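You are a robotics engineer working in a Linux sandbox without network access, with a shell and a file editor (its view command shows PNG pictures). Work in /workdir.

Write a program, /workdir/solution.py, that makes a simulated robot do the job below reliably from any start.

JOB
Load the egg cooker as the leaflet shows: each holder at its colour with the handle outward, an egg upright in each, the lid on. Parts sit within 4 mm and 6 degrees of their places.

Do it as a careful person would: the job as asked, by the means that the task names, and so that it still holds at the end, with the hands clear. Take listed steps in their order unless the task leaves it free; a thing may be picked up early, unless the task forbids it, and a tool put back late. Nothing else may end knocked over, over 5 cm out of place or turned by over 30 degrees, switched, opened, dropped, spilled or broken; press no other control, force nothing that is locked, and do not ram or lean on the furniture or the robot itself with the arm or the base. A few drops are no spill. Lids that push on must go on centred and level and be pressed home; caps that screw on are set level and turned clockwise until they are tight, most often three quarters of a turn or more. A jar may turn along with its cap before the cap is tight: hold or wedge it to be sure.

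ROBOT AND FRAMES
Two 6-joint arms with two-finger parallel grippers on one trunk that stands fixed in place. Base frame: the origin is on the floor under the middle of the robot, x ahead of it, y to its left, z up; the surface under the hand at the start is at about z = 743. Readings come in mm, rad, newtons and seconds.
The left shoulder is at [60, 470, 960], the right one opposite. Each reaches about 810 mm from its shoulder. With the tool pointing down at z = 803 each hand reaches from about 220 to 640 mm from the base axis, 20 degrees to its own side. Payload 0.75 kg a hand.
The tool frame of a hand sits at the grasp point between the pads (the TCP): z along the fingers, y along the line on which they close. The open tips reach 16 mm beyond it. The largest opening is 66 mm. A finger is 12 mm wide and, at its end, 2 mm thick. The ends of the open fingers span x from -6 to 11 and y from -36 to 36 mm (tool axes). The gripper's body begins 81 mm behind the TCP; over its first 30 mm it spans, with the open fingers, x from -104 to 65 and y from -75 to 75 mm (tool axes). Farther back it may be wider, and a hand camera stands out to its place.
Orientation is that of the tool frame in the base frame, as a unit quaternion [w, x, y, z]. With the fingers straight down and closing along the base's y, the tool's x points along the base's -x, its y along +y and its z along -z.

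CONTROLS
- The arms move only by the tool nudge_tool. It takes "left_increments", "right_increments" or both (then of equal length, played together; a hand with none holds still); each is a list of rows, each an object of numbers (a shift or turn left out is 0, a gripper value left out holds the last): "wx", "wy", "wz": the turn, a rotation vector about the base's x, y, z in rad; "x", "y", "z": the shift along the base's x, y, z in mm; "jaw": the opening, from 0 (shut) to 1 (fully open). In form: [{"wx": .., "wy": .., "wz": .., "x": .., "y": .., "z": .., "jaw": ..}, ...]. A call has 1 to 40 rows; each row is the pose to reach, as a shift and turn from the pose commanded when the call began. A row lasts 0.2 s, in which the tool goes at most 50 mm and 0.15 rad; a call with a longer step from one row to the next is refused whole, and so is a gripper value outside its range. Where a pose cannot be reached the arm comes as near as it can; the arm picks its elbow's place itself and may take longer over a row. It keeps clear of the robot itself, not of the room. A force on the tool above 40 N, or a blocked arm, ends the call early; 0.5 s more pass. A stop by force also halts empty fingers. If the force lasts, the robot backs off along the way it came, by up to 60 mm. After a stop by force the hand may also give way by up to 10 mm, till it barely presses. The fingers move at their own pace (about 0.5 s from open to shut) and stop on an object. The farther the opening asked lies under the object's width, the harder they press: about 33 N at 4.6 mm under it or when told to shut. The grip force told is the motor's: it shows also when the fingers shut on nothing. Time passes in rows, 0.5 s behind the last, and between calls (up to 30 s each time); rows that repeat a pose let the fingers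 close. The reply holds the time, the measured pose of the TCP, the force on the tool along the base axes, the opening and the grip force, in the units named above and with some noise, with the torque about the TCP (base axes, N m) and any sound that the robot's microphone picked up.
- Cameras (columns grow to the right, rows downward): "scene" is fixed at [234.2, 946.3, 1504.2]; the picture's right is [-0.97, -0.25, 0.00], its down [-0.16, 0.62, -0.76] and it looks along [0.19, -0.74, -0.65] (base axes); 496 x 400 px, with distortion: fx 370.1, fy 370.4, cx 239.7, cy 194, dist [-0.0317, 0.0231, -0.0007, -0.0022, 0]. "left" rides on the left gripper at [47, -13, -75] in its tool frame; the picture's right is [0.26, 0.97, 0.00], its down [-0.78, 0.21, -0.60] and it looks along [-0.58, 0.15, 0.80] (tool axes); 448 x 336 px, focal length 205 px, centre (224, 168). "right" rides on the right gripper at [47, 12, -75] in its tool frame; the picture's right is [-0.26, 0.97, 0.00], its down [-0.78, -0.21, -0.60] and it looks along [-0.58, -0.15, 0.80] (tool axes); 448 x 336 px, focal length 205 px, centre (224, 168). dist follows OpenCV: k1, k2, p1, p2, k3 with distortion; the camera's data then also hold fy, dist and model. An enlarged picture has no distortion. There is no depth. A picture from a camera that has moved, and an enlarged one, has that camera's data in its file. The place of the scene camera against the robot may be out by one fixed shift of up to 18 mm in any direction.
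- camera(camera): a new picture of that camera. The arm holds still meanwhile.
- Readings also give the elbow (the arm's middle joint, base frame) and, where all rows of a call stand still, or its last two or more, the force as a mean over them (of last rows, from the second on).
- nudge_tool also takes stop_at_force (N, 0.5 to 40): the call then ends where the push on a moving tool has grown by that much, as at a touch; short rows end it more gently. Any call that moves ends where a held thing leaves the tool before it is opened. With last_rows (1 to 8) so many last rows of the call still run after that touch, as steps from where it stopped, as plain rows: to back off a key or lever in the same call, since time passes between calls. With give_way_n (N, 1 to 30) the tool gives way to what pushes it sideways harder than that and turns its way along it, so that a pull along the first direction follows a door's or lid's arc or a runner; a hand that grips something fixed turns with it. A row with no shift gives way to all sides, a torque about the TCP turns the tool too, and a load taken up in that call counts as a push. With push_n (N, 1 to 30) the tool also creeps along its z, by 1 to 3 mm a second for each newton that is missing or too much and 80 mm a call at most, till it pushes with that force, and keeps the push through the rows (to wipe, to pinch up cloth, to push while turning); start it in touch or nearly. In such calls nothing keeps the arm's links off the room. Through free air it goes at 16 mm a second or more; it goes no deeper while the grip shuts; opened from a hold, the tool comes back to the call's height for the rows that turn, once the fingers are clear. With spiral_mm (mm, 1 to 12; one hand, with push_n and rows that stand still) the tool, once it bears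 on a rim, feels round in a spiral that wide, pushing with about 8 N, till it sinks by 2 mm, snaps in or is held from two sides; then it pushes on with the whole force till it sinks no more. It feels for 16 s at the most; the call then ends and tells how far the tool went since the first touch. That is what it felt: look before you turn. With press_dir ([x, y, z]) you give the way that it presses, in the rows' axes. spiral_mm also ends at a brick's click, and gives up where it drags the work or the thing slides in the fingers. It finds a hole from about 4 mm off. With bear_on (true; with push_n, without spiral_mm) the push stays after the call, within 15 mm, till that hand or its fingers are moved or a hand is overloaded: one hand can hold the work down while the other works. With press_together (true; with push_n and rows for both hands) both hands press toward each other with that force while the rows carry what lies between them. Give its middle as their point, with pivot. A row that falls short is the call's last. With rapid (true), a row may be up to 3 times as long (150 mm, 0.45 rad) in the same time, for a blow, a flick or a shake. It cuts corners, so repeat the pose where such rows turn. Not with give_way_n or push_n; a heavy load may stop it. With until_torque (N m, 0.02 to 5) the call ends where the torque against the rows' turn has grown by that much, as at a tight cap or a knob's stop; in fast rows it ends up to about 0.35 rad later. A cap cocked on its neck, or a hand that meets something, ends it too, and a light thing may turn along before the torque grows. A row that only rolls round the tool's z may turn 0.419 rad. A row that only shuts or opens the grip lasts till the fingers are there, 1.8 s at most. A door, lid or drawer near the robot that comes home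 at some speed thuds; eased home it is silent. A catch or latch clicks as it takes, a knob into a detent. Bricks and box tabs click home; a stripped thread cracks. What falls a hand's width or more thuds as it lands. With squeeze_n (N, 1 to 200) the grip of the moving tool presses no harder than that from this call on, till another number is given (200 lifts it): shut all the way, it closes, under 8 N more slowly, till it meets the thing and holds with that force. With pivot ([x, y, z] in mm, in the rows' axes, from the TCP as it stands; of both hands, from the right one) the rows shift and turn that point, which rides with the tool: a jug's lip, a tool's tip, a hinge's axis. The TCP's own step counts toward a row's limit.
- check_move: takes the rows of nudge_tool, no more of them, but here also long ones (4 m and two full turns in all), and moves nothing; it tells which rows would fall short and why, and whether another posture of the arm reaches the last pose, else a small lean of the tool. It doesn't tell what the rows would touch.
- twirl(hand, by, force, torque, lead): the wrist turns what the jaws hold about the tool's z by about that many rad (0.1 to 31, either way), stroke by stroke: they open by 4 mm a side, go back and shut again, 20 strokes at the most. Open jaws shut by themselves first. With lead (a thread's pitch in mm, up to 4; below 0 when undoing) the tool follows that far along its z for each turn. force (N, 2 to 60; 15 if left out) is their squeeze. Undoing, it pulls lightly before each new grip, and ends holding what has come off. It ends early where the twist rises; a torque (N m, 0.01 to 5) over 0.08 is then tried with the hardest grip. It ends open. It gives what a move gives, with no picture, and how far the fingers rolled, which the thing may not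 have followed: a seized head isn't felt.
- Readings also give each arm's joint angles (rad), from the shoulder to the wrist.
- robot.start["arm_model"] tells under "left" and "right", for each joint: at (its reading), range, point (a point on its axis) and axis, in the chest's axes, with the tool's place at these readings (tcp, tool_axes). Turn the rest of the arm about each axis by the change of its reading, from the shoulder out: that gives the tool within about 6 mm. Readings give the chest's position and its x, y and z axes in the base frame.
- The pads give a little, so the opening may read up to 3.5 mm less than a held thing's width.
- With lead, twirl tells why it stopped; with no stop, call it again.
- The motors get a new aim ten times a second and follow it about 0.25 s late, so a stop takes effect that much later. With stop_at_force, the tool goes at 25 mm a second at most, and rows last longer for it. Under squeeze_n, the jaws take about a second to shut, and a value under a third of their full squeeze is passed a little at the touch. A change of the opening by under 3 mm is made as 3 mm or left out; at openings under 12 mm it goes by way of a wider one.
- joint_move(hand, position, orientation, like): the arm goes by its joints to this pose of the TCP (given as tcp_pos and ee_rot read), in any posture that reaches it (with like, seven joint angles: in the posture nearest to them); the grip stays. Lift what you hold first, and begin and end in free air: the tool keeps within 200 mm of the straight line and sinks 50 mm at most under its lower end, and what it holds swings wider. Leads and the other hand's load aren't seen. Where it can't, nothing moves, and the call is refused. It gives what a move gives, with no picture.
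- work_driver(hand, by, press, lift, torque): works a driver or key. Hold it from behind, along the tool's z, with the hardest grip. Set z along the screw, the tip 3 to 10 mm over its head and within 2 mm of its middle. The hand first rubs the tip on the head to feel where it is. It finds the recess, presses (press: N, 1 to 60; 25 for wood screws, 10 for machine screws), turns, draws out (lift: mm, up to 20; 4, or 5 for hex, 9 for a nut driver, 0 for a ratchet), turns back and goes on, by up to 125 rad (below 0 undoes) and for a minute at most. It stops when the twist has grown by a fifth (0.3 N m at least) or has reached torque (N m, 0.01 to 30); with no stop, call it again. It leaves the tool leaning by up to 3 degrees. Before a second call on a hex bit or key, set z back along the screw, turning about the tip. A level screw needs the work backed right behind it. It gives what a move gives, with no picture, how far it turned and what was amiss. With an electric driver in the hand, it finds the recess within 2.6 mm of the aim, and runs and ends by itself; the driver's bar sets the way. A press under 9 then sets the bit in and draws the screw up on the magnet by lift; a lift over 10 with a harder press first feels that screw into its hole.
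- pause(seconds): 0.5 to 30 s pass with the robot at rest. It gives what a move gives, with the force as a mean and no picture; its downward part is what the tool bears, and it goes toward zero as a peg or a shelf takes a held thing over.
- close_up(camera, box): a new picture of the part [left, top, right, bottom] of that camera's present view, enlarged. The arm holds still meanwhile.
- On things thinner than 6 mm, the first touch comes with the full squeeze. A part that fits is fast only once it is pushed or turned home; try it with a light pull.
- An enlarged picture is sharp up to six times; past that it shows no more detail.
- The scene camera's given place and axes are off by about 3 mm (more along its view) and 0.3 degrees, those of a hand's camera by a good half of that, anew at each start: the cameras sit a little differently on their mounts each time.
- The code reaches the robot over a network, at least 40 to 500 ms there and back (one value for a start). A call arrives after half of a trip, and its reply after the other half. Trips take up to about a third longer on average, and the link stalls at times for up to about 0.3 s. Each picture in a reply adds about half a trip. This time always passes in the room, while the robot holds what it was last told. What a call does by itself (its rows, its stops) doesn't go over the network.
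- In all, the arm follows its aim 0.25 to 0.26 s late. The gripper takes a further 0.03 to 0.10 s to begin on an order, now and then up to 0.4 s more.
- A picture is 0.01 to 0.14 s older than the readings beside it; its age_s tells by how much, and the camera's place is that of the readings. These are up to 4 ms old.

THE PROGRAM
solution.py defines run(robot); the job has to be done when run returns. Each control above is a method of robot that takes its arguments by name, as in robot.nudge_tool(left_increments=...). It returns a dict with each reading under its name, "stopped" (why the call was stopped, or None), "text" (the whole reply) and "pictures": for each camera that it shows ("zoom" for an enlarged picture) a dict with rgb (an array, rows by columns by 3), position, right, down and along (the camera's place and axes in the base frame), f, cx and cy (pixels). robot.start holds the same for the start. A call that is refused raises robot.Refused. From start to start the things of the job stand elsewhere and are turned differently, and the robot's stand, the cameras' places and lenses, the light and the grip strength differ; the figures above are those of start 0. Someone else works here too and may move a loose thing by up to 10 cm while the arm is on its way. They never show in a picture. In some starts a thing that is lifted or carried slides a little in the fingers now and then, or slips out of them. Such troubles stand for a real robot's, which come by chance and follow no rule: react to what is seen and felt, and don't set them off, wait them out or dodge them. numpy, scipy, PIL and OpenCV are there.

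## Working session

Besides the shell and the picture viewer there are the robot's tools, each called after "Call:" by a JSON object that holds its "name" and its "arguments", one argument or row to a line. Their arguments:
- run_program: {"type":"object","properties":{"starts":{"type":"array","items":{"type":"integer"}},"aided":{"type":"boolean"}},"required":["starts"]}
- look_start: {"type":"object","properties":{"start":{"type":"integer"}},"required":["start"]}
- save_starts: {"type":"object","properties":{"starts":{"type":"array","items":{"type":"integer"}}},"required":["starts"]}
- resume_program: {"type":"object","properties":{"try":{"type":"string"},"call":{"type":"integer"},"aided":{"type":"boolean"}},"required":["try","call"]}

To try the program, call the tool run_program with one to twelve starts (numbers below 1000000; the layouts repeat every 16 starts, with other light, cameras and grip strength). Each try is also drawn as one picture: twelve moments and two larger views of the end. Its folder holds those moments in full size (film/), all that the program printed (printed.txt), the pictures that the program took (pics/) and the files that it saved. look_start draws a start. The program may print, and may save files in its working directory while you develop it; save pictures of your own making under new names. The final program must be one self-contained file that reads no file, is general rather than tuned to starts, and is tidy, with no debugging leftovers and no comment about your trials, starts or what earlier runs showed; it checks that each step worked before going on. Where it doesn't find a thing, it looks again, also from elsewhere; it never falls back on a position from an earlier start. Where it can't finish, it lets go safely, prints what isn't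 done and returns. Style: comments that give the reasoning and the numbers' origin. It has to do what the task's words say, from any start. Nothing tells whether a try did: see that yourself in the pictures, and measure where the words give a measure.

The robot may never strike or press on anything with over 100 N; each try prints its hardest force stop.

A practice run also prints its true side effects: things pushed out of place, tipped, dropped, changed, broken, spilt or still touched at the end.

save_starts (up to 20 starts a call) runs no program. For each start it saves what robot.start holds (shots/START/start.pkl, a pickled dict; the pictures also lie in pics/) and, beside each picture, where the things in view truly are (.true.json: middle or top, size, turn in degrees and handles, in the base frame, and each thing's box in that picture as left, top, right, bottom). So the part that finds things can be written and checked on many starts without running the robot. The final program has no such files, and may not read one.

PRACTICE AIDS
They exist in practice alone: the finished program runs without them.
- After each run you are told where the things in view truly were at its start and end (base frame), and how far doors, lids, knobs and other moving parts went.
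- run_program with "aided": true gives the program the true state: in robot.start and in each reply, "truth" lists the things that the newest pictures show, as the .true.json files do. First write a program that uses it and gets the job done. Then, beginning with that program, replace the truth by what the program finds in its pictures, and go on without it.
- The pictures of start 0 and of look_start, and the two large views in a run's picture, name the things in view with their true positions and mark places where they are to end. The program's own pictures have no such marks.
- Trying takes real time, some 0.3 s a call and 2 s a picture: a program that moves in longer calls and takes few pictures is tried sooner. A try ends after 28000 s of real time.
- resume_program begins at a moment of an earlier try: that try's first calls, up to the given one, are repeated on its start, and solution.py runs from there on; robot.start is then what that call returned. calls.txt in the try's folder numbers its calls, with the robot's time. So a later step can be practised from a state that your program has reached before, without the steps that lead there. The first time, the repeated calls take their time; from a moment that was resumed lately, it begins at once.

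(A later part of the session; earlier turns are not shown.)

```bash
cd /workdir && cat parts/6_plan*
```

```text
# ------------------------------------------------------------------------------------ planning

def pinch(tips, width, azimuths, cost=0.0, beyond=0.0, leans=range(-78, 79, 6), rolls=(0,)):
    """Grasps round one place of the finger tips' middle: records of tool pose, width and cost.

    The fingers close along one of the `azimuths` and reach `beyond` that place.  The tool leans
    about the closing line by one of the `leans`, and across it by one of the `rolls` (degrees).
    """
    azimuth, lean, roll = lattice(azimuths, leans, rolls).T * DEG
    grasps = np.zeros(len(lean), [("pose", float, (4, 4)), ("width", float), ("cost", float)])
    grasps["pose"] = (shift(*tips) @ about("z", azimuth) @ about("x", roll)
                      @ about("y", np.pi + lean) @ shift(z=beyond) @ shift(*-TIP))
    grasps["width"] = width
    grasps["cost"] = cost + np.minimum((np.c_[lean / 40, roll / 18] / DEG) ** 2, 4).sum(1)
    return grasps


def egg_pinch(short, roll):
    """Grasps of an egg whose finger tips end so many mm short of its waist, if they hold.

    At the upper tip the shell slopes by 2.1 degrees a mm and by nearly half the roll.  The pads'
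    friction bears a slope of about 25 degrees, and an egg that slides in them comes nearer to that.
    """
    slope = 2.1 * (short - 3) + 0.45 * abs(roll)
    width = 43 + (roll / 20) ** 2 - (short - 3) ** 2 / 20
    return pinch((0, 0, EGG_WAIST + short / 2), width, [0] if slope < 21.5 else [],
                 1.5 + (slope / 6) ** 2, -short / 2, range(-48, 61, 6), [roll])


def by_the_tips(shape, pinches):
    """Those of the grasps in which nothing but the finger tips touches the thing."""
    grasps = np.concatenate(pinches)
    skin = moved(grasps["pose"], hand_skin(grasps["width"] + 10))
    return grasps[shape.distance(skin.reshape(-1, 3)).reshape(len(grasps), -1).min(1) > 1.5]


def hooks(shape, opening):
    """Poses, from a standing shape, of the part that serves as a rake for it.

    A holder is laid over: a corner of its base dips 8 mm into the opening, and all else stays
    clear.  An egg would roll away, so a corner cell of the grid comes down round it instead.
    """
    if shape is EGG:
        azimuth, side = lattice(np.arange(0, 360, 15) * DEG, SIDES).T
        return about("z", azimuth) @ shift(COLUMNS[0], side * ROW, EGG.high[2] - RAKE_DEPTH[GRID])
    past, *angles = lattice((-12, 9), np.arange(0, 360, 12), (85, 72), np.arange(45, 360, 90)).T
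    azimuth, tilt, roll = np.array(angles) * DEG
    poses = (shift(*opening) @ about("z", azimuth) @ shift(0, past, -8) @ about("x", tilt)
             @ shift(y=np.hypot(25, 25)) @ about("z", roll))
    skin = np.vstack([box_skin(corners, 2) for corners in shape.boxes])
    skin = skin[(norm((skin - opening)[:, :2], axis=1) > RING_HOLE) & (skin[:, 2] > opening[2] - 3)]
    return [pose for pose in poses if HOLDER.distance(moved(inv(pose), skin)).min() > 2.5]


OPENINGS = {HOLDER: lattice([0], [0], [RING]), GRID: lattice(COLUMNS, (-ROW, ROW), [GRID_WALL]),
            EGG: np.zeros((1, 3))}
GRASPS = {shape: by_the_tips(shape, pinches) for shape, pinches in {
    GUARD: [pinch((0, 0, 20), 4, [0]), pinch((0, 0, 22), 44, [90], 3)],
    GRID: [pinch((0, 0, 36), 4, [0]), pinch((0, 0, 40), 44, [90], 3, 4)]
    + [pinch((11 * side, 0, 41), 4, [0], 2) for side in SIDES],
    # A handle's broad faces give the safer hold: its narrow ones are mostly rounding.
    HOLDER: [pinch(KNOB - (0, 0, 2), 12, [0, 180], 0, 4),
             pinch(KNOB - (0, 0, 2), 18, [90, 270], 1.5, 4)],
    LID: [pinch((0, 0, 24), 22, range(0, 180, 15), 0, 4)],
    EGG: [pinch((0, 0, EGG_WAIST), 43, [0], 0, 5),
          pinch((0, 0, EGG_WAIST + 1), 43, [0], 1, 2, range(-48, 49, 6), range(-12, 13, 6))],
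}.items()}
# Spare grasps for tight spots: a grid by a pair of its walls; a holder by its plates, or its handle
# higher up or a little askew; an egg aslant and above its waist, or from its side if it lies.
SPARE_GRASPS = {shape: by_the_tips(shape, pinches) for shape, pinches in {
    GRID: [pinch((35 * side, 37, 14), 16, [90, 270], 6) for side in SIDES]
    + [pinch((68, 0, 14), 24, [0, 180], 6)],
    HOLDER: [pinch((0, 0, RING - 1), 50, range(0, 360, 90), 5, 3, range(-180, 180, 10))]
    + [pinch((17 * i, 17 * j, RING / 2), RING, [0], 2, 0, range(-180, 180, 12), (-90, 90))
       for i in SIDES for j in SIDES]
    + [pinch(KNOB + (0, 0, up), width, np.add(faces, skew), cost + abs(skew) / 3, 4)
       for width, faces, cost in ((12, (0, 180), 1.5), (18, (90, 270), 3))
       for up, skew in ((4, 0), (0, -6), (0, 6))],
    EGG: [egg_pinch(short, roll) for short in (3, 6, 8.5, 10, 11.5) for roll in range(-36, 37, 3)]
    + [pinch((0, 0, EGG_WAIST + 1), 43, [0], cost, beyond, side * np.arange(66, 115, 8),
             range(-24, 25, 12)) for side in SIDES for cost, beyond in ((0, 1), (2, -4))],
}.items()}
RAKE_GRASPS = {HOLDER: GRASPS[HOLDER], GRID: np.concatenate([GRASPS[GRID], SPARE_GRASPS[GRID]])}
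RAKE_DEPTH = {HOLDER: 8, GRID: 27}  # the grid comes down to near an egg's waist, but over the board
WIDE_GAP, NARROW_GAP = 24.0, 6.0    # fingers wider than a thing: with room enough, and at least
REGRASP = 2.5   # what setting a thing down and taking it anew costs in itself
NO_ROOM = 11.0  # what it costs if the hand just touches something


class Place:
    """Where a thing stands or is to stand, relative to the frame that carries it.

    The last `depth` mm of the way there are a close fit, whose mouth may be set off a little.
    Above them the thing keeps `aside`.  Once let go, it sinks by a further `drop`.
    """

    def __init__(self, shape, parent, local, depth=0.0, aside=(0, 0, 0)):
        self.shape, self.parent, self.local, self.depth = shape, parent, local, depth
        self.in_cooker = is_of_cooker(parent)
        self.gap = NARROW_GAP * (1 if self.in_cooker else 2)
        self.mouth, self.aside, self.drop = np.zeros(3), parent.pose[:3, :3] @ aside, 0.0
        under = PEDESTAL.high[0] + 15 - moved(self.pose, shape.corners)[:, 0].min()
        self.aside[0] += max(under, 0)

    @property
    def pose(self):
        return self.parent.pose @ self.local

    @property
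    def rest(self):
        return self.pose @ shift(z=-self.drop)

    def turns(self):
        """The turns about z with which the thing stands there just as well."""
        step = self.shape.period or (5 if self.in_cooker else 15) * DEG
        return about("z", np.arange(0, 359 * DEG, step))

    def error(self, thing):
        """How far the thing's middle is from its place there, in mm, and its turn in degrees."""
        middle = shift(z=self.shape.high[2] / 2)
        pose = inv(self.pose @ middle) @ thing.pose @ middle
        yaw = wrapped(yaw_of(pose), self.shape.period) if self.shape.period else 0
        return untwist(pose @ about("z", yaw - yaw_of(pose))) / doubt(1, 1, 1, 1)


class Planner:
    """Chooses grasps and ways that the arms can reach and that keep clear of all known things."""

    def __init__(self, world, arms):
        self.world, self.arms = world, arms

    def others(self, thing):
        return [other for other in self.world.things if thing not in (other, other.parent)]

    def cruise(self):
        """The height at which things pass over all but the leaflet, even if not yet found.

        The margin is twice the centimetre by which a soft arm may hang below its command.
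        """
        carried = next((arm.held for arm in self.arms if arm.held), None)
        tops = [thing.surroundings(0)[:, 2].max() for thing in self.others(carried)
                if thing.shape is not LEAFLET]
        unknown = HOLDER if self.world.all(LEAFLET) else LEAFLET
        return 22 + max(tops + [self.world.height + unknown.high[2]])

    def way_up(self, arm, tools, place):
        """The tool poses along which a held thing leaves its place: [..., step, pose]."""
        first = place.depth + 10
        last = max(self.cruise() - place.pose[2, 3], first + 12)
        rises = np.r_[0, first, np.linspace(first + 8, last, 5)]
        aside = np.outer(rises > first, place.aside)
        poses = shift(aside[:, 0], aside[:, 1], rises) @ tools[..., None, :, :]
        poses[..., 2:, :, :] = arm.drawn_in(poses[..., 2:, :, :], REACH + (4 if arm.held else 0))
        return poses

    def way_back(self, arm, tools):
        """The tool poses along which the empty hand leaves a grasp: back, then up."""
        back = tools[..., None, :, :] @ shift(z=-np.array([0.0, 20, 45]))
        last = back[..., 2:, :, :]
        rise = np.maximum(self.cruise() + 20 - last[..., 2, 3], 20) * (0.4, 1)
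        return np.concatenate([back, arm.drawn_in(shift(z=rise) @ last)], -3)

    def access(self, arm, thing, place, holds, widths):
        """The cost of taking or leaving the thing at the place: [turn, hold].

        A plan uses up the joints' reserve only as a last resort.  Once the thing is in the hand,
        that reserve is free, and so are 2 mm of the models' room.
        """
        overdraft, least = (0, -3) if arm.held else (15, -1)
        tools = place.pose @ place.turns()[:, None] @ holds
        costs, others = np.full(tools.shape[:2], np.inf), self.others(thing)
        turn, hold = np.nonzero(arm.allows(arm.inverse(tools), 0.2))
        if not len(turn):
            return costs
        back, up = self.way_back(arm, tools[turn, hold]), self.way_up(arm, tools[turn, hold], place)
        joints = arm.inverse(np.concatenate([back, up], 1))
        gaps = np.repeat([place.gap, 0], [back.shape[1], up.shape[1]])
        room = np.where(arm.allows(joints, 0.2).all(1), 25.0, -np.inf)
        for step, gap in enumerate(gaps):
            alive = np.flatnonzero(room > least)
            for some in (alive[k:k + 400] for k in range(0, len(alive), 400)):  # to save memory
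                room[some] = np.minimum(
                    room[some], arm.room(joints[some, step], widths[hold[some]] + gap, others))
        # Where the arm has to draw in as it lifts, the thing needs room beside its straight way.
        poses = up[:, 2:] @ inv(holds)[hold, None]
        sway = norm(poses[..., :2, 3] - place.pose[:2, 3] - place.aside[:2], axis=-1)
        check = (sway > 1) & (room > least)[:, None]
        if check.any():
            check[check] = clearance(moved(poses[check], thing.shape.skin), others) < 6 + least
            room[check.any(1)] = -np.inf
        # The hand follows its path to within about 3 mm, so coming closer than 8 mm has a cost.  So
        # has a nearly straight elbow, with which the hand creeps by as much while the fingers work.
        risks = (np.maximum(8 - room, 0) / 3.6) ** 3 + (0.42 / (joints[:, 0, 2] - BEND + 1e-3)) ** 3
        risks += overdraft * ~arm.allows(joints).all(1)
        costs[turn, hold] = np.where(room > least, risks, np.inf)
        return costs

    def options(self, thing, place, grasps):
        """The cost of each grasp at the place, and the best turn for it: [arm, grasp] each."""
        costs = np.array([self.access(arm, thing, place, grasps["pose"], grasps["width"])
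                          for arm in self.arms])
        return costs.min(1) + grasps["cost"] / 2, costs.argmin(1)

    def grasps_for(self, thing, places):
        """The usual grasps, and the best of the spare ones where the usual ones do poorly."""
        grasps, spare = GRASPS[thing.shape], SPARE_GRASPS.get(thing.shape)
        for place in places:
            if spare is not None and self.options(thing, place, grasps)[0].min() > 4:
                costs = self.options(thing, place, spare)[0].min(0)
                grasps = np.concatenate([grasps, spare[np.argsort(costs)[:30]]])
        return grasps

    def least_cost(self, thing, place):
        return self.options(thing, place, self.grasps_for(thing, [place]))[0].min()

    def widest_gap(self, arm, thing, tool, width):
        """How much wider than the thing the fingers have room to open at a grasp."""
        gaps, others = np.linspace(NARROW_GAP, WIDE_GAP, 7), self.others(thing)
        joints = arm.inverse(self.way_back(arm, tool)[:3])
        roomy = [arm.room(joints, width + gap, others).min() > 3 for gap in gaps]
        return max(gaps[np.logical_and.accumulate(roomy)], default=NARROW_GAP)

    def blindness(self, arm, shape, grasps):
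        """A cost for each grasp in which the hand's camera sees too little to aim the thing."""
        if shape is EGG:    # it sits right before the camera in every grasp
            return np.zeros(len(grasps))
        camera = arm.camera
        view = View(np.zeros((*camera.size[::-1], 3)), camera.focal, camera.centre, camera)
        arm.hide(view, grasps["width"][0])
        seen = [len(view.visible(shape, pose, [])) for pose in inv(grasps["pose"] @ camera.local)]
        return (np.maximum(90 - np.array(seen), 0) / 22) ** 2

    def free_spots(self, thing, near=None):
        """A few roomy spots on the table at which the thing can be set down and taken anew.

        Within 540 mm of a shoulder the hand can point straight down, and 60 mm leave it room.
        Spots `near` one arm keep free the small area in which the arms pass things to each other.
        """
        others, radius = self.others(thing), norm(thing.shape.high - thing.shape.low) / 2
        spots = lattice(np.arange(200, 620, 15), np.arange(-900, 901, 15), [self.world.height])
        spots = spots[np.abs(spots[:, 1] - self.world.centre) < 520]    # clear of the table's ends
        room = clearance(spots[:, None] + lattice([0], [0], (3, 20, 60, 100)), others, 200) - radius
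        reaches = np.array([norm(spots[:, :2] - arm.shoulder[:2], axis=1) for arm in self.arms])
        if near:
            reaches = 2 * reaches[[self.arms.index(near)]]
        chosen = []
        for reach in [reaches.max(0)] * 3 + [reaches.min(0)] * 2:   # for both arms, then for either
            cost = (np.maximum(reach - 540, 0) + 2 * np.maximum(60 - room, 0)
                    + 0.05 * norm(spots - thing.pose[:3, 3], axis=1))
            cost[room < 15] = np.inf
            for spot in chosen:
                cost[norm(spots - spot, axis=1) < 55] = np.inf
            if np.isfinite(cost.min()):
                chosen.append(spots[cost.argmin()])
        return chosen

    def stops(self, thing, near=None):
        """Places on the table for the thing: upright, and lying too if it lies now."""
        rests = thing.shape.rests
        lying = max(rests, key=lambda rest: rest[2, :3] @ thing.pose[2, :3])
        for spot in self.free_spots(thing, near):
            for yaw in np.arange(0, 360, 30) * DEG:
                if yaw < (thing.shape.period or 1e-3):
                    yield Place(thing.shape, self.world.table, flat(*spot[:2], 0, yaw))
                if lying is not rests[0]:
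                    yield Place(thing.shape, self.world.table, flat(*spot[:2], 0, yaw) @ lying)

    def first_leg(self, thing, start, goals):
        """How to take the thing next: the arm, the grasp, and a place on the way at which to set it
        down, or None if that grasp serves at all the goals."""
        grasps = self.grasps_for(thing, (start, goals[0]))
        taking, turns = self.options(thing, start, grasps)
        blind = [self.blindness(arm, thing.shape, grasps) for arm in self.arms]
        leaving = np.max([self.options(thing, goal, grasps)[0] for goal in goals], 0)
        places, leaving = [None], leaving[None] + blind
        costs = taking + leaving
        for stop in self.stops(thing):
            if not costs.min() > taking.min() + leaving[0].min() + REGRASP + 1:
                break
            places.append(stop)
            leaving = np.vstack([leaving, self.options(thing, stop, grasps)[0][None]])
            onward = np.r_[0, np.full(len(places) - 1, np.inf)][:, None, None]
            for _ in range(3):  # the cost from each stop on, by way of up to three in all
                legs = leaving[1:] + (leaving + onward).min(0)
                onward[1:] = REGRASP + legs.min((1, 2), keepdims=True)
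            costs = taking + leaving + onward
        if not np.isfinite(costs.min()):
            debug_say("no way", taking.min(1), leaving[0].min(1))  # DEBUG
            raise Trouble(f"no hand can bring the {thing} to its place")
        target, arm, index = np.unravel_index(costs.argmin(), costs.shape)
        grasp = grasps[index].copy()
        debug_plan(self, thing, taking, leaving, costs, places, target, arm, grasp)  # DEBUG
        grasp["pose"] = start.turns()[turns[arm, index]] @ grasp["pose"]
        return self.arms[arm], grasp, places[target]

    def overreach(self, point):
        """By how much a point is beyond the 700 mm in which any grasp reaches it."""
        return min(norm(point - arm.shoulder) for arm in self.arms) - 700

    def needs_raking(self, thing):
        return (thing.shape in OPENINGS and thing.parent is self.world.table
                and self.least_cost(thing, Place(thing.shape, thing.parent, thing.local)) == np.inf)

    def drags(self, thing, rake, hook, costs):
        """Straight ways on which a hooked rake draws the thing nearer: the rake's places along
        each, and its cost by [arm, grasp], given the `costs` of hooking."""
        shape, others = thing.shape, [other for other in self.others(thing) if other is not rake]
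        handle = shape.skin[shape.skin[:, 2] == shape.high[2]].mean(0, keepdims=True)
        both, kind = np.vstack([shape.skin, moved(hook, rake.shape.skin)]), rake.shape
        if clearance(moved(thing.pose @ hook, kind.skin), others) < 4:
            return
        for heading in about("z", np.arange(0, 360, 15) * DEG)[:, :3, 0]:
            steps, worst = shift(*np.outer(heading, np.arange(0, 211, 30))), costs
            places = [Place(kind, thing, step @ hook, RAKE_DEPTH[kind]) for step in steps]
            left = [max(self.overreach(point), 0) for point in moved(thing.pose @ steps, handle)]
            for k in range(1, len(steps)):
                if (left[k] >= left[k - 1] or worst.min() == np.inf
                        or clearance(moved(thing.pose @ steps[k], both), others) < 7):
                    break
                worst = np.maximum(worst, self.options(rake, places[k], RAKE_GRASPS[kind])[0])
                if shape is not EGG or left[k] < 50:    # an egg topples, so one pull has to do
                    yield places[:k + 1], worst + left[k] / 5 + k / 2

    def raking(self, thing):
        """How to get at a thing that no hand can take: a rake, and the places along which it goes.

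        Where there is no such way, a neighbour that is to be put aside, and no places.
        """
        kind = GRID if thing.shape is EGG else HOLDER
        grasps, least, plan = RAKE_GRASPS[kind], np.inf, None
        blind = np.array([self.blindness(arm, kind, grasps) for arm in self.arms])
        opening = min(OPENINGS[thing.shape], key=lambda at: self.overreach(moved(thing.pose, at)))
        on_bare_table = tilt_of(thing.pose) < 5 * DEG and thing.local[2, 3] < EGG_IN_BOARD / 2
        usable = hooks(thing.shape, opening) if on_bare_table else []
        for rake in self.world.all(kind):
            if rake is thing or rake.in_cooker:
                continue
            taking = blind      # the one grid has to serve, however it may have to be fetched
            if kind is HOLDER:
                taking = blind + self.options(rake, Place(kind, rake.parent, rake.local), grasps)[0]
            for hook in usable:
                hooking = self.options(rake, Place(kind, thing, hook, RAKE_DEPTH[kind]), grasps)[0]
                if (hooking + taking).min() < least - 3:
                    for places, costs in self.drags(thing, rake, hook, hooking):
                        if (costs + taking).min() < least:
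                            least, plan = (costs + taking).min(), (rake, places)
            debug_say("raking", rake, least)  # DEBUG
        return plan or (self.in_the_way(thing), [])

    def in_the_way(self, thing):
        """The first small neighbour on the arm's way to the thing, within a rake's length."""
        shoulder = min((arm.shoulder for arm in self.arms), key=lambda at: norm(at - thing.middle))
        before = thing.middle + 60 * unit(shoulder - thing.middle)
        apart = {other: norm(other.middle - before) for other in self.others(thing)
                 if other.shape in (HOLDER, thing.shape) and other.parent is self.world.table}
        for other in sorted(apart, key=apart.get):
            # Only for an egg's sake is a holder raked, so that no two things wait for each other.
            may_rake = thing.shape is EGG and other.shape is HOLDER
            if apart[other] < 2 * GRID.high[0] and (may_rake or not self.needs_raking(other)):
                return other
        raise Trouble(f"no hand can get at the {thing}")

    def route(self, arm, goal):
        """Joint angles to pass on the way to `goal`, so that the hand and its load stay clear.

        Higher and more folded ways are tried until one has 18 mm of room, since a fast move trails
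        its command and cuts corners, or as much room as its ends have.
        """
        others, ends = self.others(arm.held), np.array([arm.joints, goal])
        routes = [[arm.joints, goal]]
        for rise, reach in lattice((30, 70, 130), (REACH, 520, 440)):
            raised = arm.inverse(arm.drawn_in(shift(z=rise) @ arm.forward(ends)[0], reach))
            routes.append([arm.joints, *np.clip(raised, LOWEST + RESERVE, HIGHEST - RESERVE), goal])
        rooms = []
        for route in routes:
            joints = np.vstack([np.linspace(a, b, 3 + int(np.abs(b - a) @ (30, 30, 25, 12, 12, 6)))
                                for a, b in zip(route, route[1:])])
            room = arm.room(joints, FULL_OPENING, others)
            if arm.held:
                skin = moved(arm.forward(joints)[0] @ arm.held.local, arm.held.shape.skin)
                room = np.minimum.reduce([room, clearance(skin, others),
                                          skin[..., 2].min(1) - self.world.height])
            rooms.append(room.min())
            if rooms[-1] > min(18, room[0] - 2, room[-1] - 2):
                return route[1:]
        if max(rooms) < 4:
            raise Trouble(f"the {arm.side} arm has no clear way")
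        return routes[int(np.argmax(rooms))][1:]

    def viewpoints(self, arm, point):
        """Safe joint angles at which the hand's camera sees the point above its fingers."""
        azimuth, lean, roll, distance = lattice(
            np.arange(0, 360, 30) * DEG, np.array([12, 28, 44, 58]) * DEG,
            np.arange(0, 360, 45) * DEG, (240, 330, 440)).T
        eyes = shift(*point) @ about("z", azimuth) @ about("y", np.pi - lean) @ shift(z=-distance)
        tools = eyes @ about("z", roll) @ about("x", -20 * DEG) @ inv(arm.camera.local)
        joints = arm.inverse(tools)
        x, y, z = tools[:, :3, 3].T     # the hand stays over the table and away from its shoulder
        good = (arm.allows(joints) & (z > self.cruise() + 40) & (tools[:, 2, 2] < -0.5) & (x > 200)
                & (np.abs(y) < 680) & (norm(tools[:, :2, 3] - arm.shoulder[:2], axis=1) > 220))
        if good.any():
            good[good] = arm.room(joints[good], FULL_OPENING, self.world.things) >= 25
        for thing in self.world.all(COOKER) + self.world.all(LEAFLET):
            back = inv(thing.pose)
            good &= ~thing.shape.hides(moved(back, eyes[:, :3, 3]), moved(back, point)[0], 0)
        costs = distance / 100 + 3 * lean + np.abs(joints[:, 5]) / 2
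        return joints[good][np.argsort(costs[good], kind="stable")]

    def park(self, but=None):
        for arm in self.arms:
            if arm is not but and norm(arm.joints - arm.parked) > 0.3:
                arm.follow(self.route(arm, arm.parked), 36)

    def travel(self, arm, joints, opening=None):
        self.park(but=arm)
        arm.follow(self.route(arm, joints), 25 if arm.held else 36, opening)
```

```bash
cd /workdir && cat parts/8_transfer*
```

```text
# ------------------------------------------------------------------------------- moving things

EGG_SQUEEZE = 12    # twenty times an egg's weight, and well under what cracks a shell


class Transfer:
    """One arm's handling of one thing, from the grasp to the release."""

    def __init__(self, lookout, arm, thing, start):
        self.lookout, self.planner, self.world = lookout, lookout.planner, lookout.world
        self.arm, self.thing = arm, thing
        self.place, self.turn = start, np.eye(4)    # whence the thing comes, later where it goes

    def grasp(self, hold, width):
        """Go to the thing, looking on the way whether it is still there, and shut the fingers."""
        arm, thing = self.arm, self.thing
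        gap = self.planner.widest_gap(arm, thing, thing.pose @ hold, width)
        arm.hold = hold  # DEBUG

        def way():
            return self.planner.way_back(arm, thing.pose @ hold)

        self.planner.travel(arm, arm.inverse(way()[-1]), width + gap)
        for steps in ([3, 2], [1], []):
            self.check_table(arm.look())
            if steps:
                arm.follow(arm.inverse(way()[steps]), 20)
        arm.settle(way()[1], TIP[None], gap / 6)
        arm.follow(arm.inverse(way()[:1]), 8)
        is_egg = thing.shape is EGG
        for tries_left in (2, 1, 0):
            # A finger that meets a standing egg 1 mm early rolls it by over 2 degrees.
            arm.settle(way()[0], TIP[None], 1.2, way()[0][:3, 1] * is_egg)
            debug_say(f"bend {100 * (arm.joints[2] - BEND):.0f}", "at grasp", untwist(inv(way()[0]) @ arm.tool.pose) / doubt(1, 1, 1, 1))  # DEBUG
            arm.grip(0, squeeze_n=EGG_SQUEEZE if is_egg else 200)
            debug_say("closed", arm.opening, untwist(inv(way()[0]) @ arm.tool.pose) / doubt(1, 1, 1, 1), debug_truth(arm, thing) if thing.shape is EGG else "")  # DEBUG
            # The arm may creep while the fingers shut, and leave them too near an edge.  Then they
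            # take a new grip, except on an egg, which might fall over meanwhile.
            if is_egg or not tries_left or norm((inv(way()[0]) @ arm.tool.pose)[:3:2, 3]) < 3.5:
                break
            arm.grip(width + NARROW_GAP)
        # The pads give by up to 3.5 mm, and the width is known to within about 3.
        if not max(width - 6, width / 2) < arm.opening < width + 3:
            raise Trouble(f"the fingers shut to {arm.opening} mm instead of on the {thing}")
        tips = arm.tool.pose @ shift(*TIP)      # the fingers have centred the thing between them
        off_centre = (inv(tips) @ way()[0] @ shift(*TIP))[1, 3]
        thing.attach(arm.tool, shift(*-off_centre * tips[:3, 1]) @ thing.pose)
        thing.loosen(np.r_[1, 0.3, 1, np.full(3, 1.5 * DEG)], tips)
        arm.held = thing

    def check_table(self, view):
        """Make sure that nobody has moved the thing or one of its neighbours."""
        thing, world = self.thing, self.world
        doubtful = [other for other in self.lookout.take_in(view, thing)
                    if other.parent is world.table and other.shape in GRASPS
                    and norm(other.middle - thing.middle) < 150]
        if world.share_in_view(view, thing) > 0.3:
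            doubtful.insert(0, thing)
        for other in doubtful:
            seen = world.observe(view, other, nudged=True) or self.seen_from_afar(other)
            if not seen and other.parent is world.table:
                world.forget(other)
                raise Trouble(f"the {other} is no longer where it was")

    def seen_from_afar(self, thing):
        return self.lookout.confirm(self.lookout.overview(thing.surroundings(12), 2), thing)

    def check_hold(self, thorough=False):
        """Measure how the thing sits in the fingers, since it may have slid."""
        arm, thing = self.arm, self.thing
        thing.loosen(SLIDE / 6, arm.tool.pose @ shift(*TIP))
        if thorough:    # no weight takes up the play about the shoulder's upright axis
            arm.tool.loosen(doubt(0, 0, 0, 0.4), arm.stand.pose)
        seen = self.lookout.confirm(arm.look(), thing)
        if not seen:
            thing.loosen(SLIDE, arm.tool.pose @ shift(*TIP))
        if thorough or not seen:
            seen |= self.seen_from_afar(thing)
        debug_say("in hand", seen, arm.opening, untwist(arm.hold @ thing.local) / doubt(1, 1, 1, 1), debug_truth(arm, thing) if thorough else "")  # DEBUG
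        return seen

    def lift(self):
        """Raise the thing out of its place, and make sure that it has come along."""
        arm = self.arm
        arm.follow(arm.nearest_joints(self.planner.way_up(arm, arm.tool.pose, self.place)[1:]), 12)
        if not self.check_hold():
            raise Trouble(f"the {self.thing} is not seen in the hand")

    def costs(self, place):
        """The cost of each turn with which the thing, as it is held, can be left at the place."""
        return self.planner.access(self.arm, self.thing, place, inv(self.thing.local)[None],
                                   np.array([self.arm.opening]))[:, 0]

    def aim_at(self, place):
        # Of turns that are equally good, take the one that is nearest.
        swing = norm(untwist(inv(place.pose @ place.turns()) @ self.thing.pose)[:, 3:], axis=1)
        costs = self.costs(place) + 0.02 * swing
        debug_say("put costs", costs.min())  # DEBUG
        if not np.isfinite(costs.min()):
            raise Trouble(f"the {self.thing} does not fit its place as it is held")
        self.place, self.turn = place, place.turns()[costs.argmin()]

    def tool(self, rise=0.0):
        """The tool's pose that holds the thing so far above its place."""
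        x, y, _ = np.multiply.outer(self.place.mouth, np.greater(rise, 5))
        return shift(x, y, rise) @ self.place.pose @ self.turn @ inv(self.thing.local)

    def height(self):
        return self.thing.pose[2, 3] - self.place.pose[2, 3]

    def move_to(self, rise, pace):
        heights = np.linspace(self.height(), rise, 2 + int(abs(self.height() - rise) / 10))[1:]
        self.arm.follow(self.arm.inverse(self.tool(heights)), pace)
        debug_say("down", rise, self.place.error(self.thing), self.arm.reply[self.arm.side + "_wrist_force"])  # DEBUG

    def steady(self, rise):
        """Bring the underside's corners to within 1.2 mm, under the 2 mm of play in a close fit."""
        underside = moved(self.thing.local, self.thing.shape.corners[::2])
        self.arm.settle(self.tool(rise), underside, 1.2)
        debug_say("hover", self.place.error(self.thing))  # DEBUG

    def carry_over(self, place):
        """Carry the thing to just above the place."""
        arm = self.arm
        self.aim_at(place)
        self.planner.travel(arm, arm.inverse(self.planner.way_up(arm, self.tool(), place)[-1]))
        self.check_hold(thorough=True)
        self.aim_at(place)
        arm.follow(arm.inverse(self.planner.way_up(arm, self.tool(), place)[:0:-1]), 12)

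    def put(self, place):
        """Lower the thing into the place; where it catches, try again."""
        self.carry_over(place)
        for _ in range(4):
            self.check_hold(thorough=True)
            if self.enter() and self.touch_down():
                return self.release()
            self.move_to(place.depth + 8, 8)
        raise Trouble(f"the {self.thing} does not go down into its place")

    def rake(self, catch, places):
        """Hook the thing into another one and draw that along."""
        arm = self.arm
        self.carry_over(places[0])
        self.check_table(arm.look())
        self.check_hold(thorough=True)
        self.steady(self.place.depth + 5)
        debug_say("hook", debug_truth(arm, self.thing), debug_truth(arm, catch))  # DEBUG
        self.move_to(0, 3)
        tools = np.array([place.pose for place in places]) @ self.turn @ inv(self.thing.local)
        arm.follow(arm.nearest_joints(tools), 6)
        catch.attach(self.world.table, places[-1].pose @ inv(places[0].local))
        catch.loosen(doubt(12, 0.3, 0.1, 15))
        debug_say("dragged", self.height(), debug_truth(arm, self.thing), debug_truth(arm, catch))  # DEBUG

    def set_right(self, place):
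        """Correct a thing that is in its place already, without taking it out."""
        self.aim_at(place)
        if not self.touch_down():
            raise Trouble(f"the {self.thing} does not go down into its place")
        self.release()

    def enter(self):
        """Lower the thing past the edge at which a close fit begins; False if it catches there,
        which shows as half the way not made or as a tilt of half the tolerance."""
        depth = self.place.depth
        self.steady(depth + 6)
        if depth > 15:
            self.move_to(depth - 12, 5)
            self.check_hold()
            if self.height() > depth - 6 or norm(self.place.error(self.thing)[3:5]) > 3:
                return False
            self.move_to(6, 8)
        return True

    def touch_down(self):
        """Set the thing on its support; False if it stays higher than measuring can explain."""
        self.steady(4)
        if self.thing.shape is EGG and not self.place.in_cooker:
            # Dragged along the table by 2 mm an egg tips over, so it is let go just above it.
            for rise in (1.5, 1, 0.5, 0):
                if self.height() > 1.8:
                    self.move_to(rise, 3)
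        elif self.place.drop:
            self.steady(0)
        else:
            self.move_to(0, 3)
            for depth in (2.5, 4.5, 7):     # until the thing stays behind the command
                self.arm.press(self.tool(), depth)
                debug_say("press", depth, self.place.error(self.thing), self.arm.reply[self.arm.side + "_wrist_force"])  # DEBUG
                if self.height() > 2.2 - depth:
                    break
        return self.height() < (5 if self.place.in_cooker else 9)

    def let_go(self, support):
        """Open the fingers as wide as there is room for."""
        arm, thing = self.arm, self.thing
        arm.held = None
        thing.attach(support, thing.pose)
        thing.loosen(doubt(1.5, 1.5, 2, 2), shift(*thing.middle))
        arm.grip(arm.opening + self.planner.widest_gap(arm, thing, arm.tool.pose, arm.opening))

    def come_to_rest(self):
        """Expect what the place does to a thing that is let go: a ring centres, a floor levels.

        The lid is left to be measured in full, since a rib on the rim would tilt it only little.
        """
        thing, place = self.thing, self.place
        local = inv(place.pose) @ thing.pose
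        if thing.shape is EGG and place.in_cooker:
            thing.attach(place.parent, place.rest)
            thing.loosen(doubt(0.6, 0.8, 2.5, 0), place.rest @ shift(z=EGG_WAIST))
            place.parent.loosen(doubt(1, 0, 0, 1))      # the light holder may have given way
        elif thing.shape is not LID and tilt_of(place.pose) < 1:
            thing.attach(place.parent, place.pose @ flat(*local[:2, 3], 0, yaw_of(local)))
            thing.loosen(doubt(2.5, 0.3, 1.5 if thing.shape is EGG else 0.1, 2))

    def release(self):
        """Let go, draw back, and see whether the thing has stayed."""
        arm, thing = self.arm, self.thing
        debug_say("before release", debug_truth(arm, thing) if thing.shape is EGG else "")  # DEBUG
        self.let_go(self.place.parent)
        self.come_to_rest()
        way = arm.nearest_joints(self.planner.way_back(arm, arm.tool.pose))
        arm.follow(way[1:3], 10)
        seen = self.lookout.confirm(arm.look(), thing)
        arm.follow(way[3:], 20)
        debug_say("left", seen, self.place.error(thing), debug_truth(arm, thing))  # DEBUG
        if not seen and thing.shape is EGG and not thing.in_cooker:
            self.world.forget(thing)    # if it lies, it would pass for upright from some sides
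            raise Trouble("the egg may have fallen over")
        if not seen and not self.lookout.look_again(thing):
            raise Trouble(f"the {thing} did not stay where it was put")

    def abandon(self):
        """After a trouble: put down what the hand still holds, and get clear."""
        arm, thing, place = self.arm, self.thing, self.place
        if arm.held:
            arm.grip(0)
            if arm.opening > 2:
                return self.set_aside()
            arm.held = None
            if place.in_cooker and norm(place.error(thing)[:2]) < 15:   # it may have fallen in
                thing.attach(place.parent, place.rest @ self.turn)
                thing.loosen(doubt(3, 3, 6, 3), shift(*thing.middle))
                self.get_clear()
                return self.lookout.look_again(thing)
            self.world.forget(thing)
        self.get_clear()

    def set_aside(self, near=None):
        """Lift the thing straight out and put it on the table: standing, lying or as it hangs."""
        arm, thing = self.arm, self.thing
        rise = self.planner.cruise() - thing.surroundings(0)[:, 2].min()
        if rise > 0:
            arm.follow(arm.nearest_joints(shift(z=np.linspace(0, rise, 8)[1:]) @ arm.tool.pose), 12)
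        if self.check_hold(thorough=True):
            stops = [*(self.planner.stops(thing, near) if near else ()), *self.planner.stops(thing)]
            for place in sorted(stops, key=lambda stop: tilt_of(stop.pose) > 1):
                if np.isfinite(self.costs(place).min()):
                    return self.put(place)
        for spot in self.planner.free_spots(thing)[:1]:
            above = shift(*(spot - thing.middle)[:2]) @ arm.tool.pose
            self.planner.travel(arm, arm.nearest_joints(above))
            self.lay_down()
            return self.world.forget(thing)
        raise Trouble(f"there is no place to set the {thing} down")

    def get_clear(self):
        arm = self.arm
        if arm.tool.pose[2, 3] < self.planner.cruise() + 10:
            arm.grip(arm.opening + NARROW_GAP)
            arm.follow(arm.nearest_joints(self.planner.way_back(arm, arm.tool.pose)[1:]), 15)

    def lay_down(self):
        """As a last resort, lower the thing where it is until something bears it, and let go."""
        arm = self.arm
        if arm.held:
            drop = self.thing.surroundings(0)[:, 2].min() - self.world.height
            with contextlib.suppress(Trouble):
                for tool in shift(z=-np.arange(0, drop + 3, 3)) @ arm.tool.pose:
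                    arm.follow(arm.nearest_joints(tool[None]), 3)
                    if arm.tool.pose[2, 3] > tool[2, 3] + 4:
                        break
            self.let_go(self.world.table)
        self.get_clear()
```

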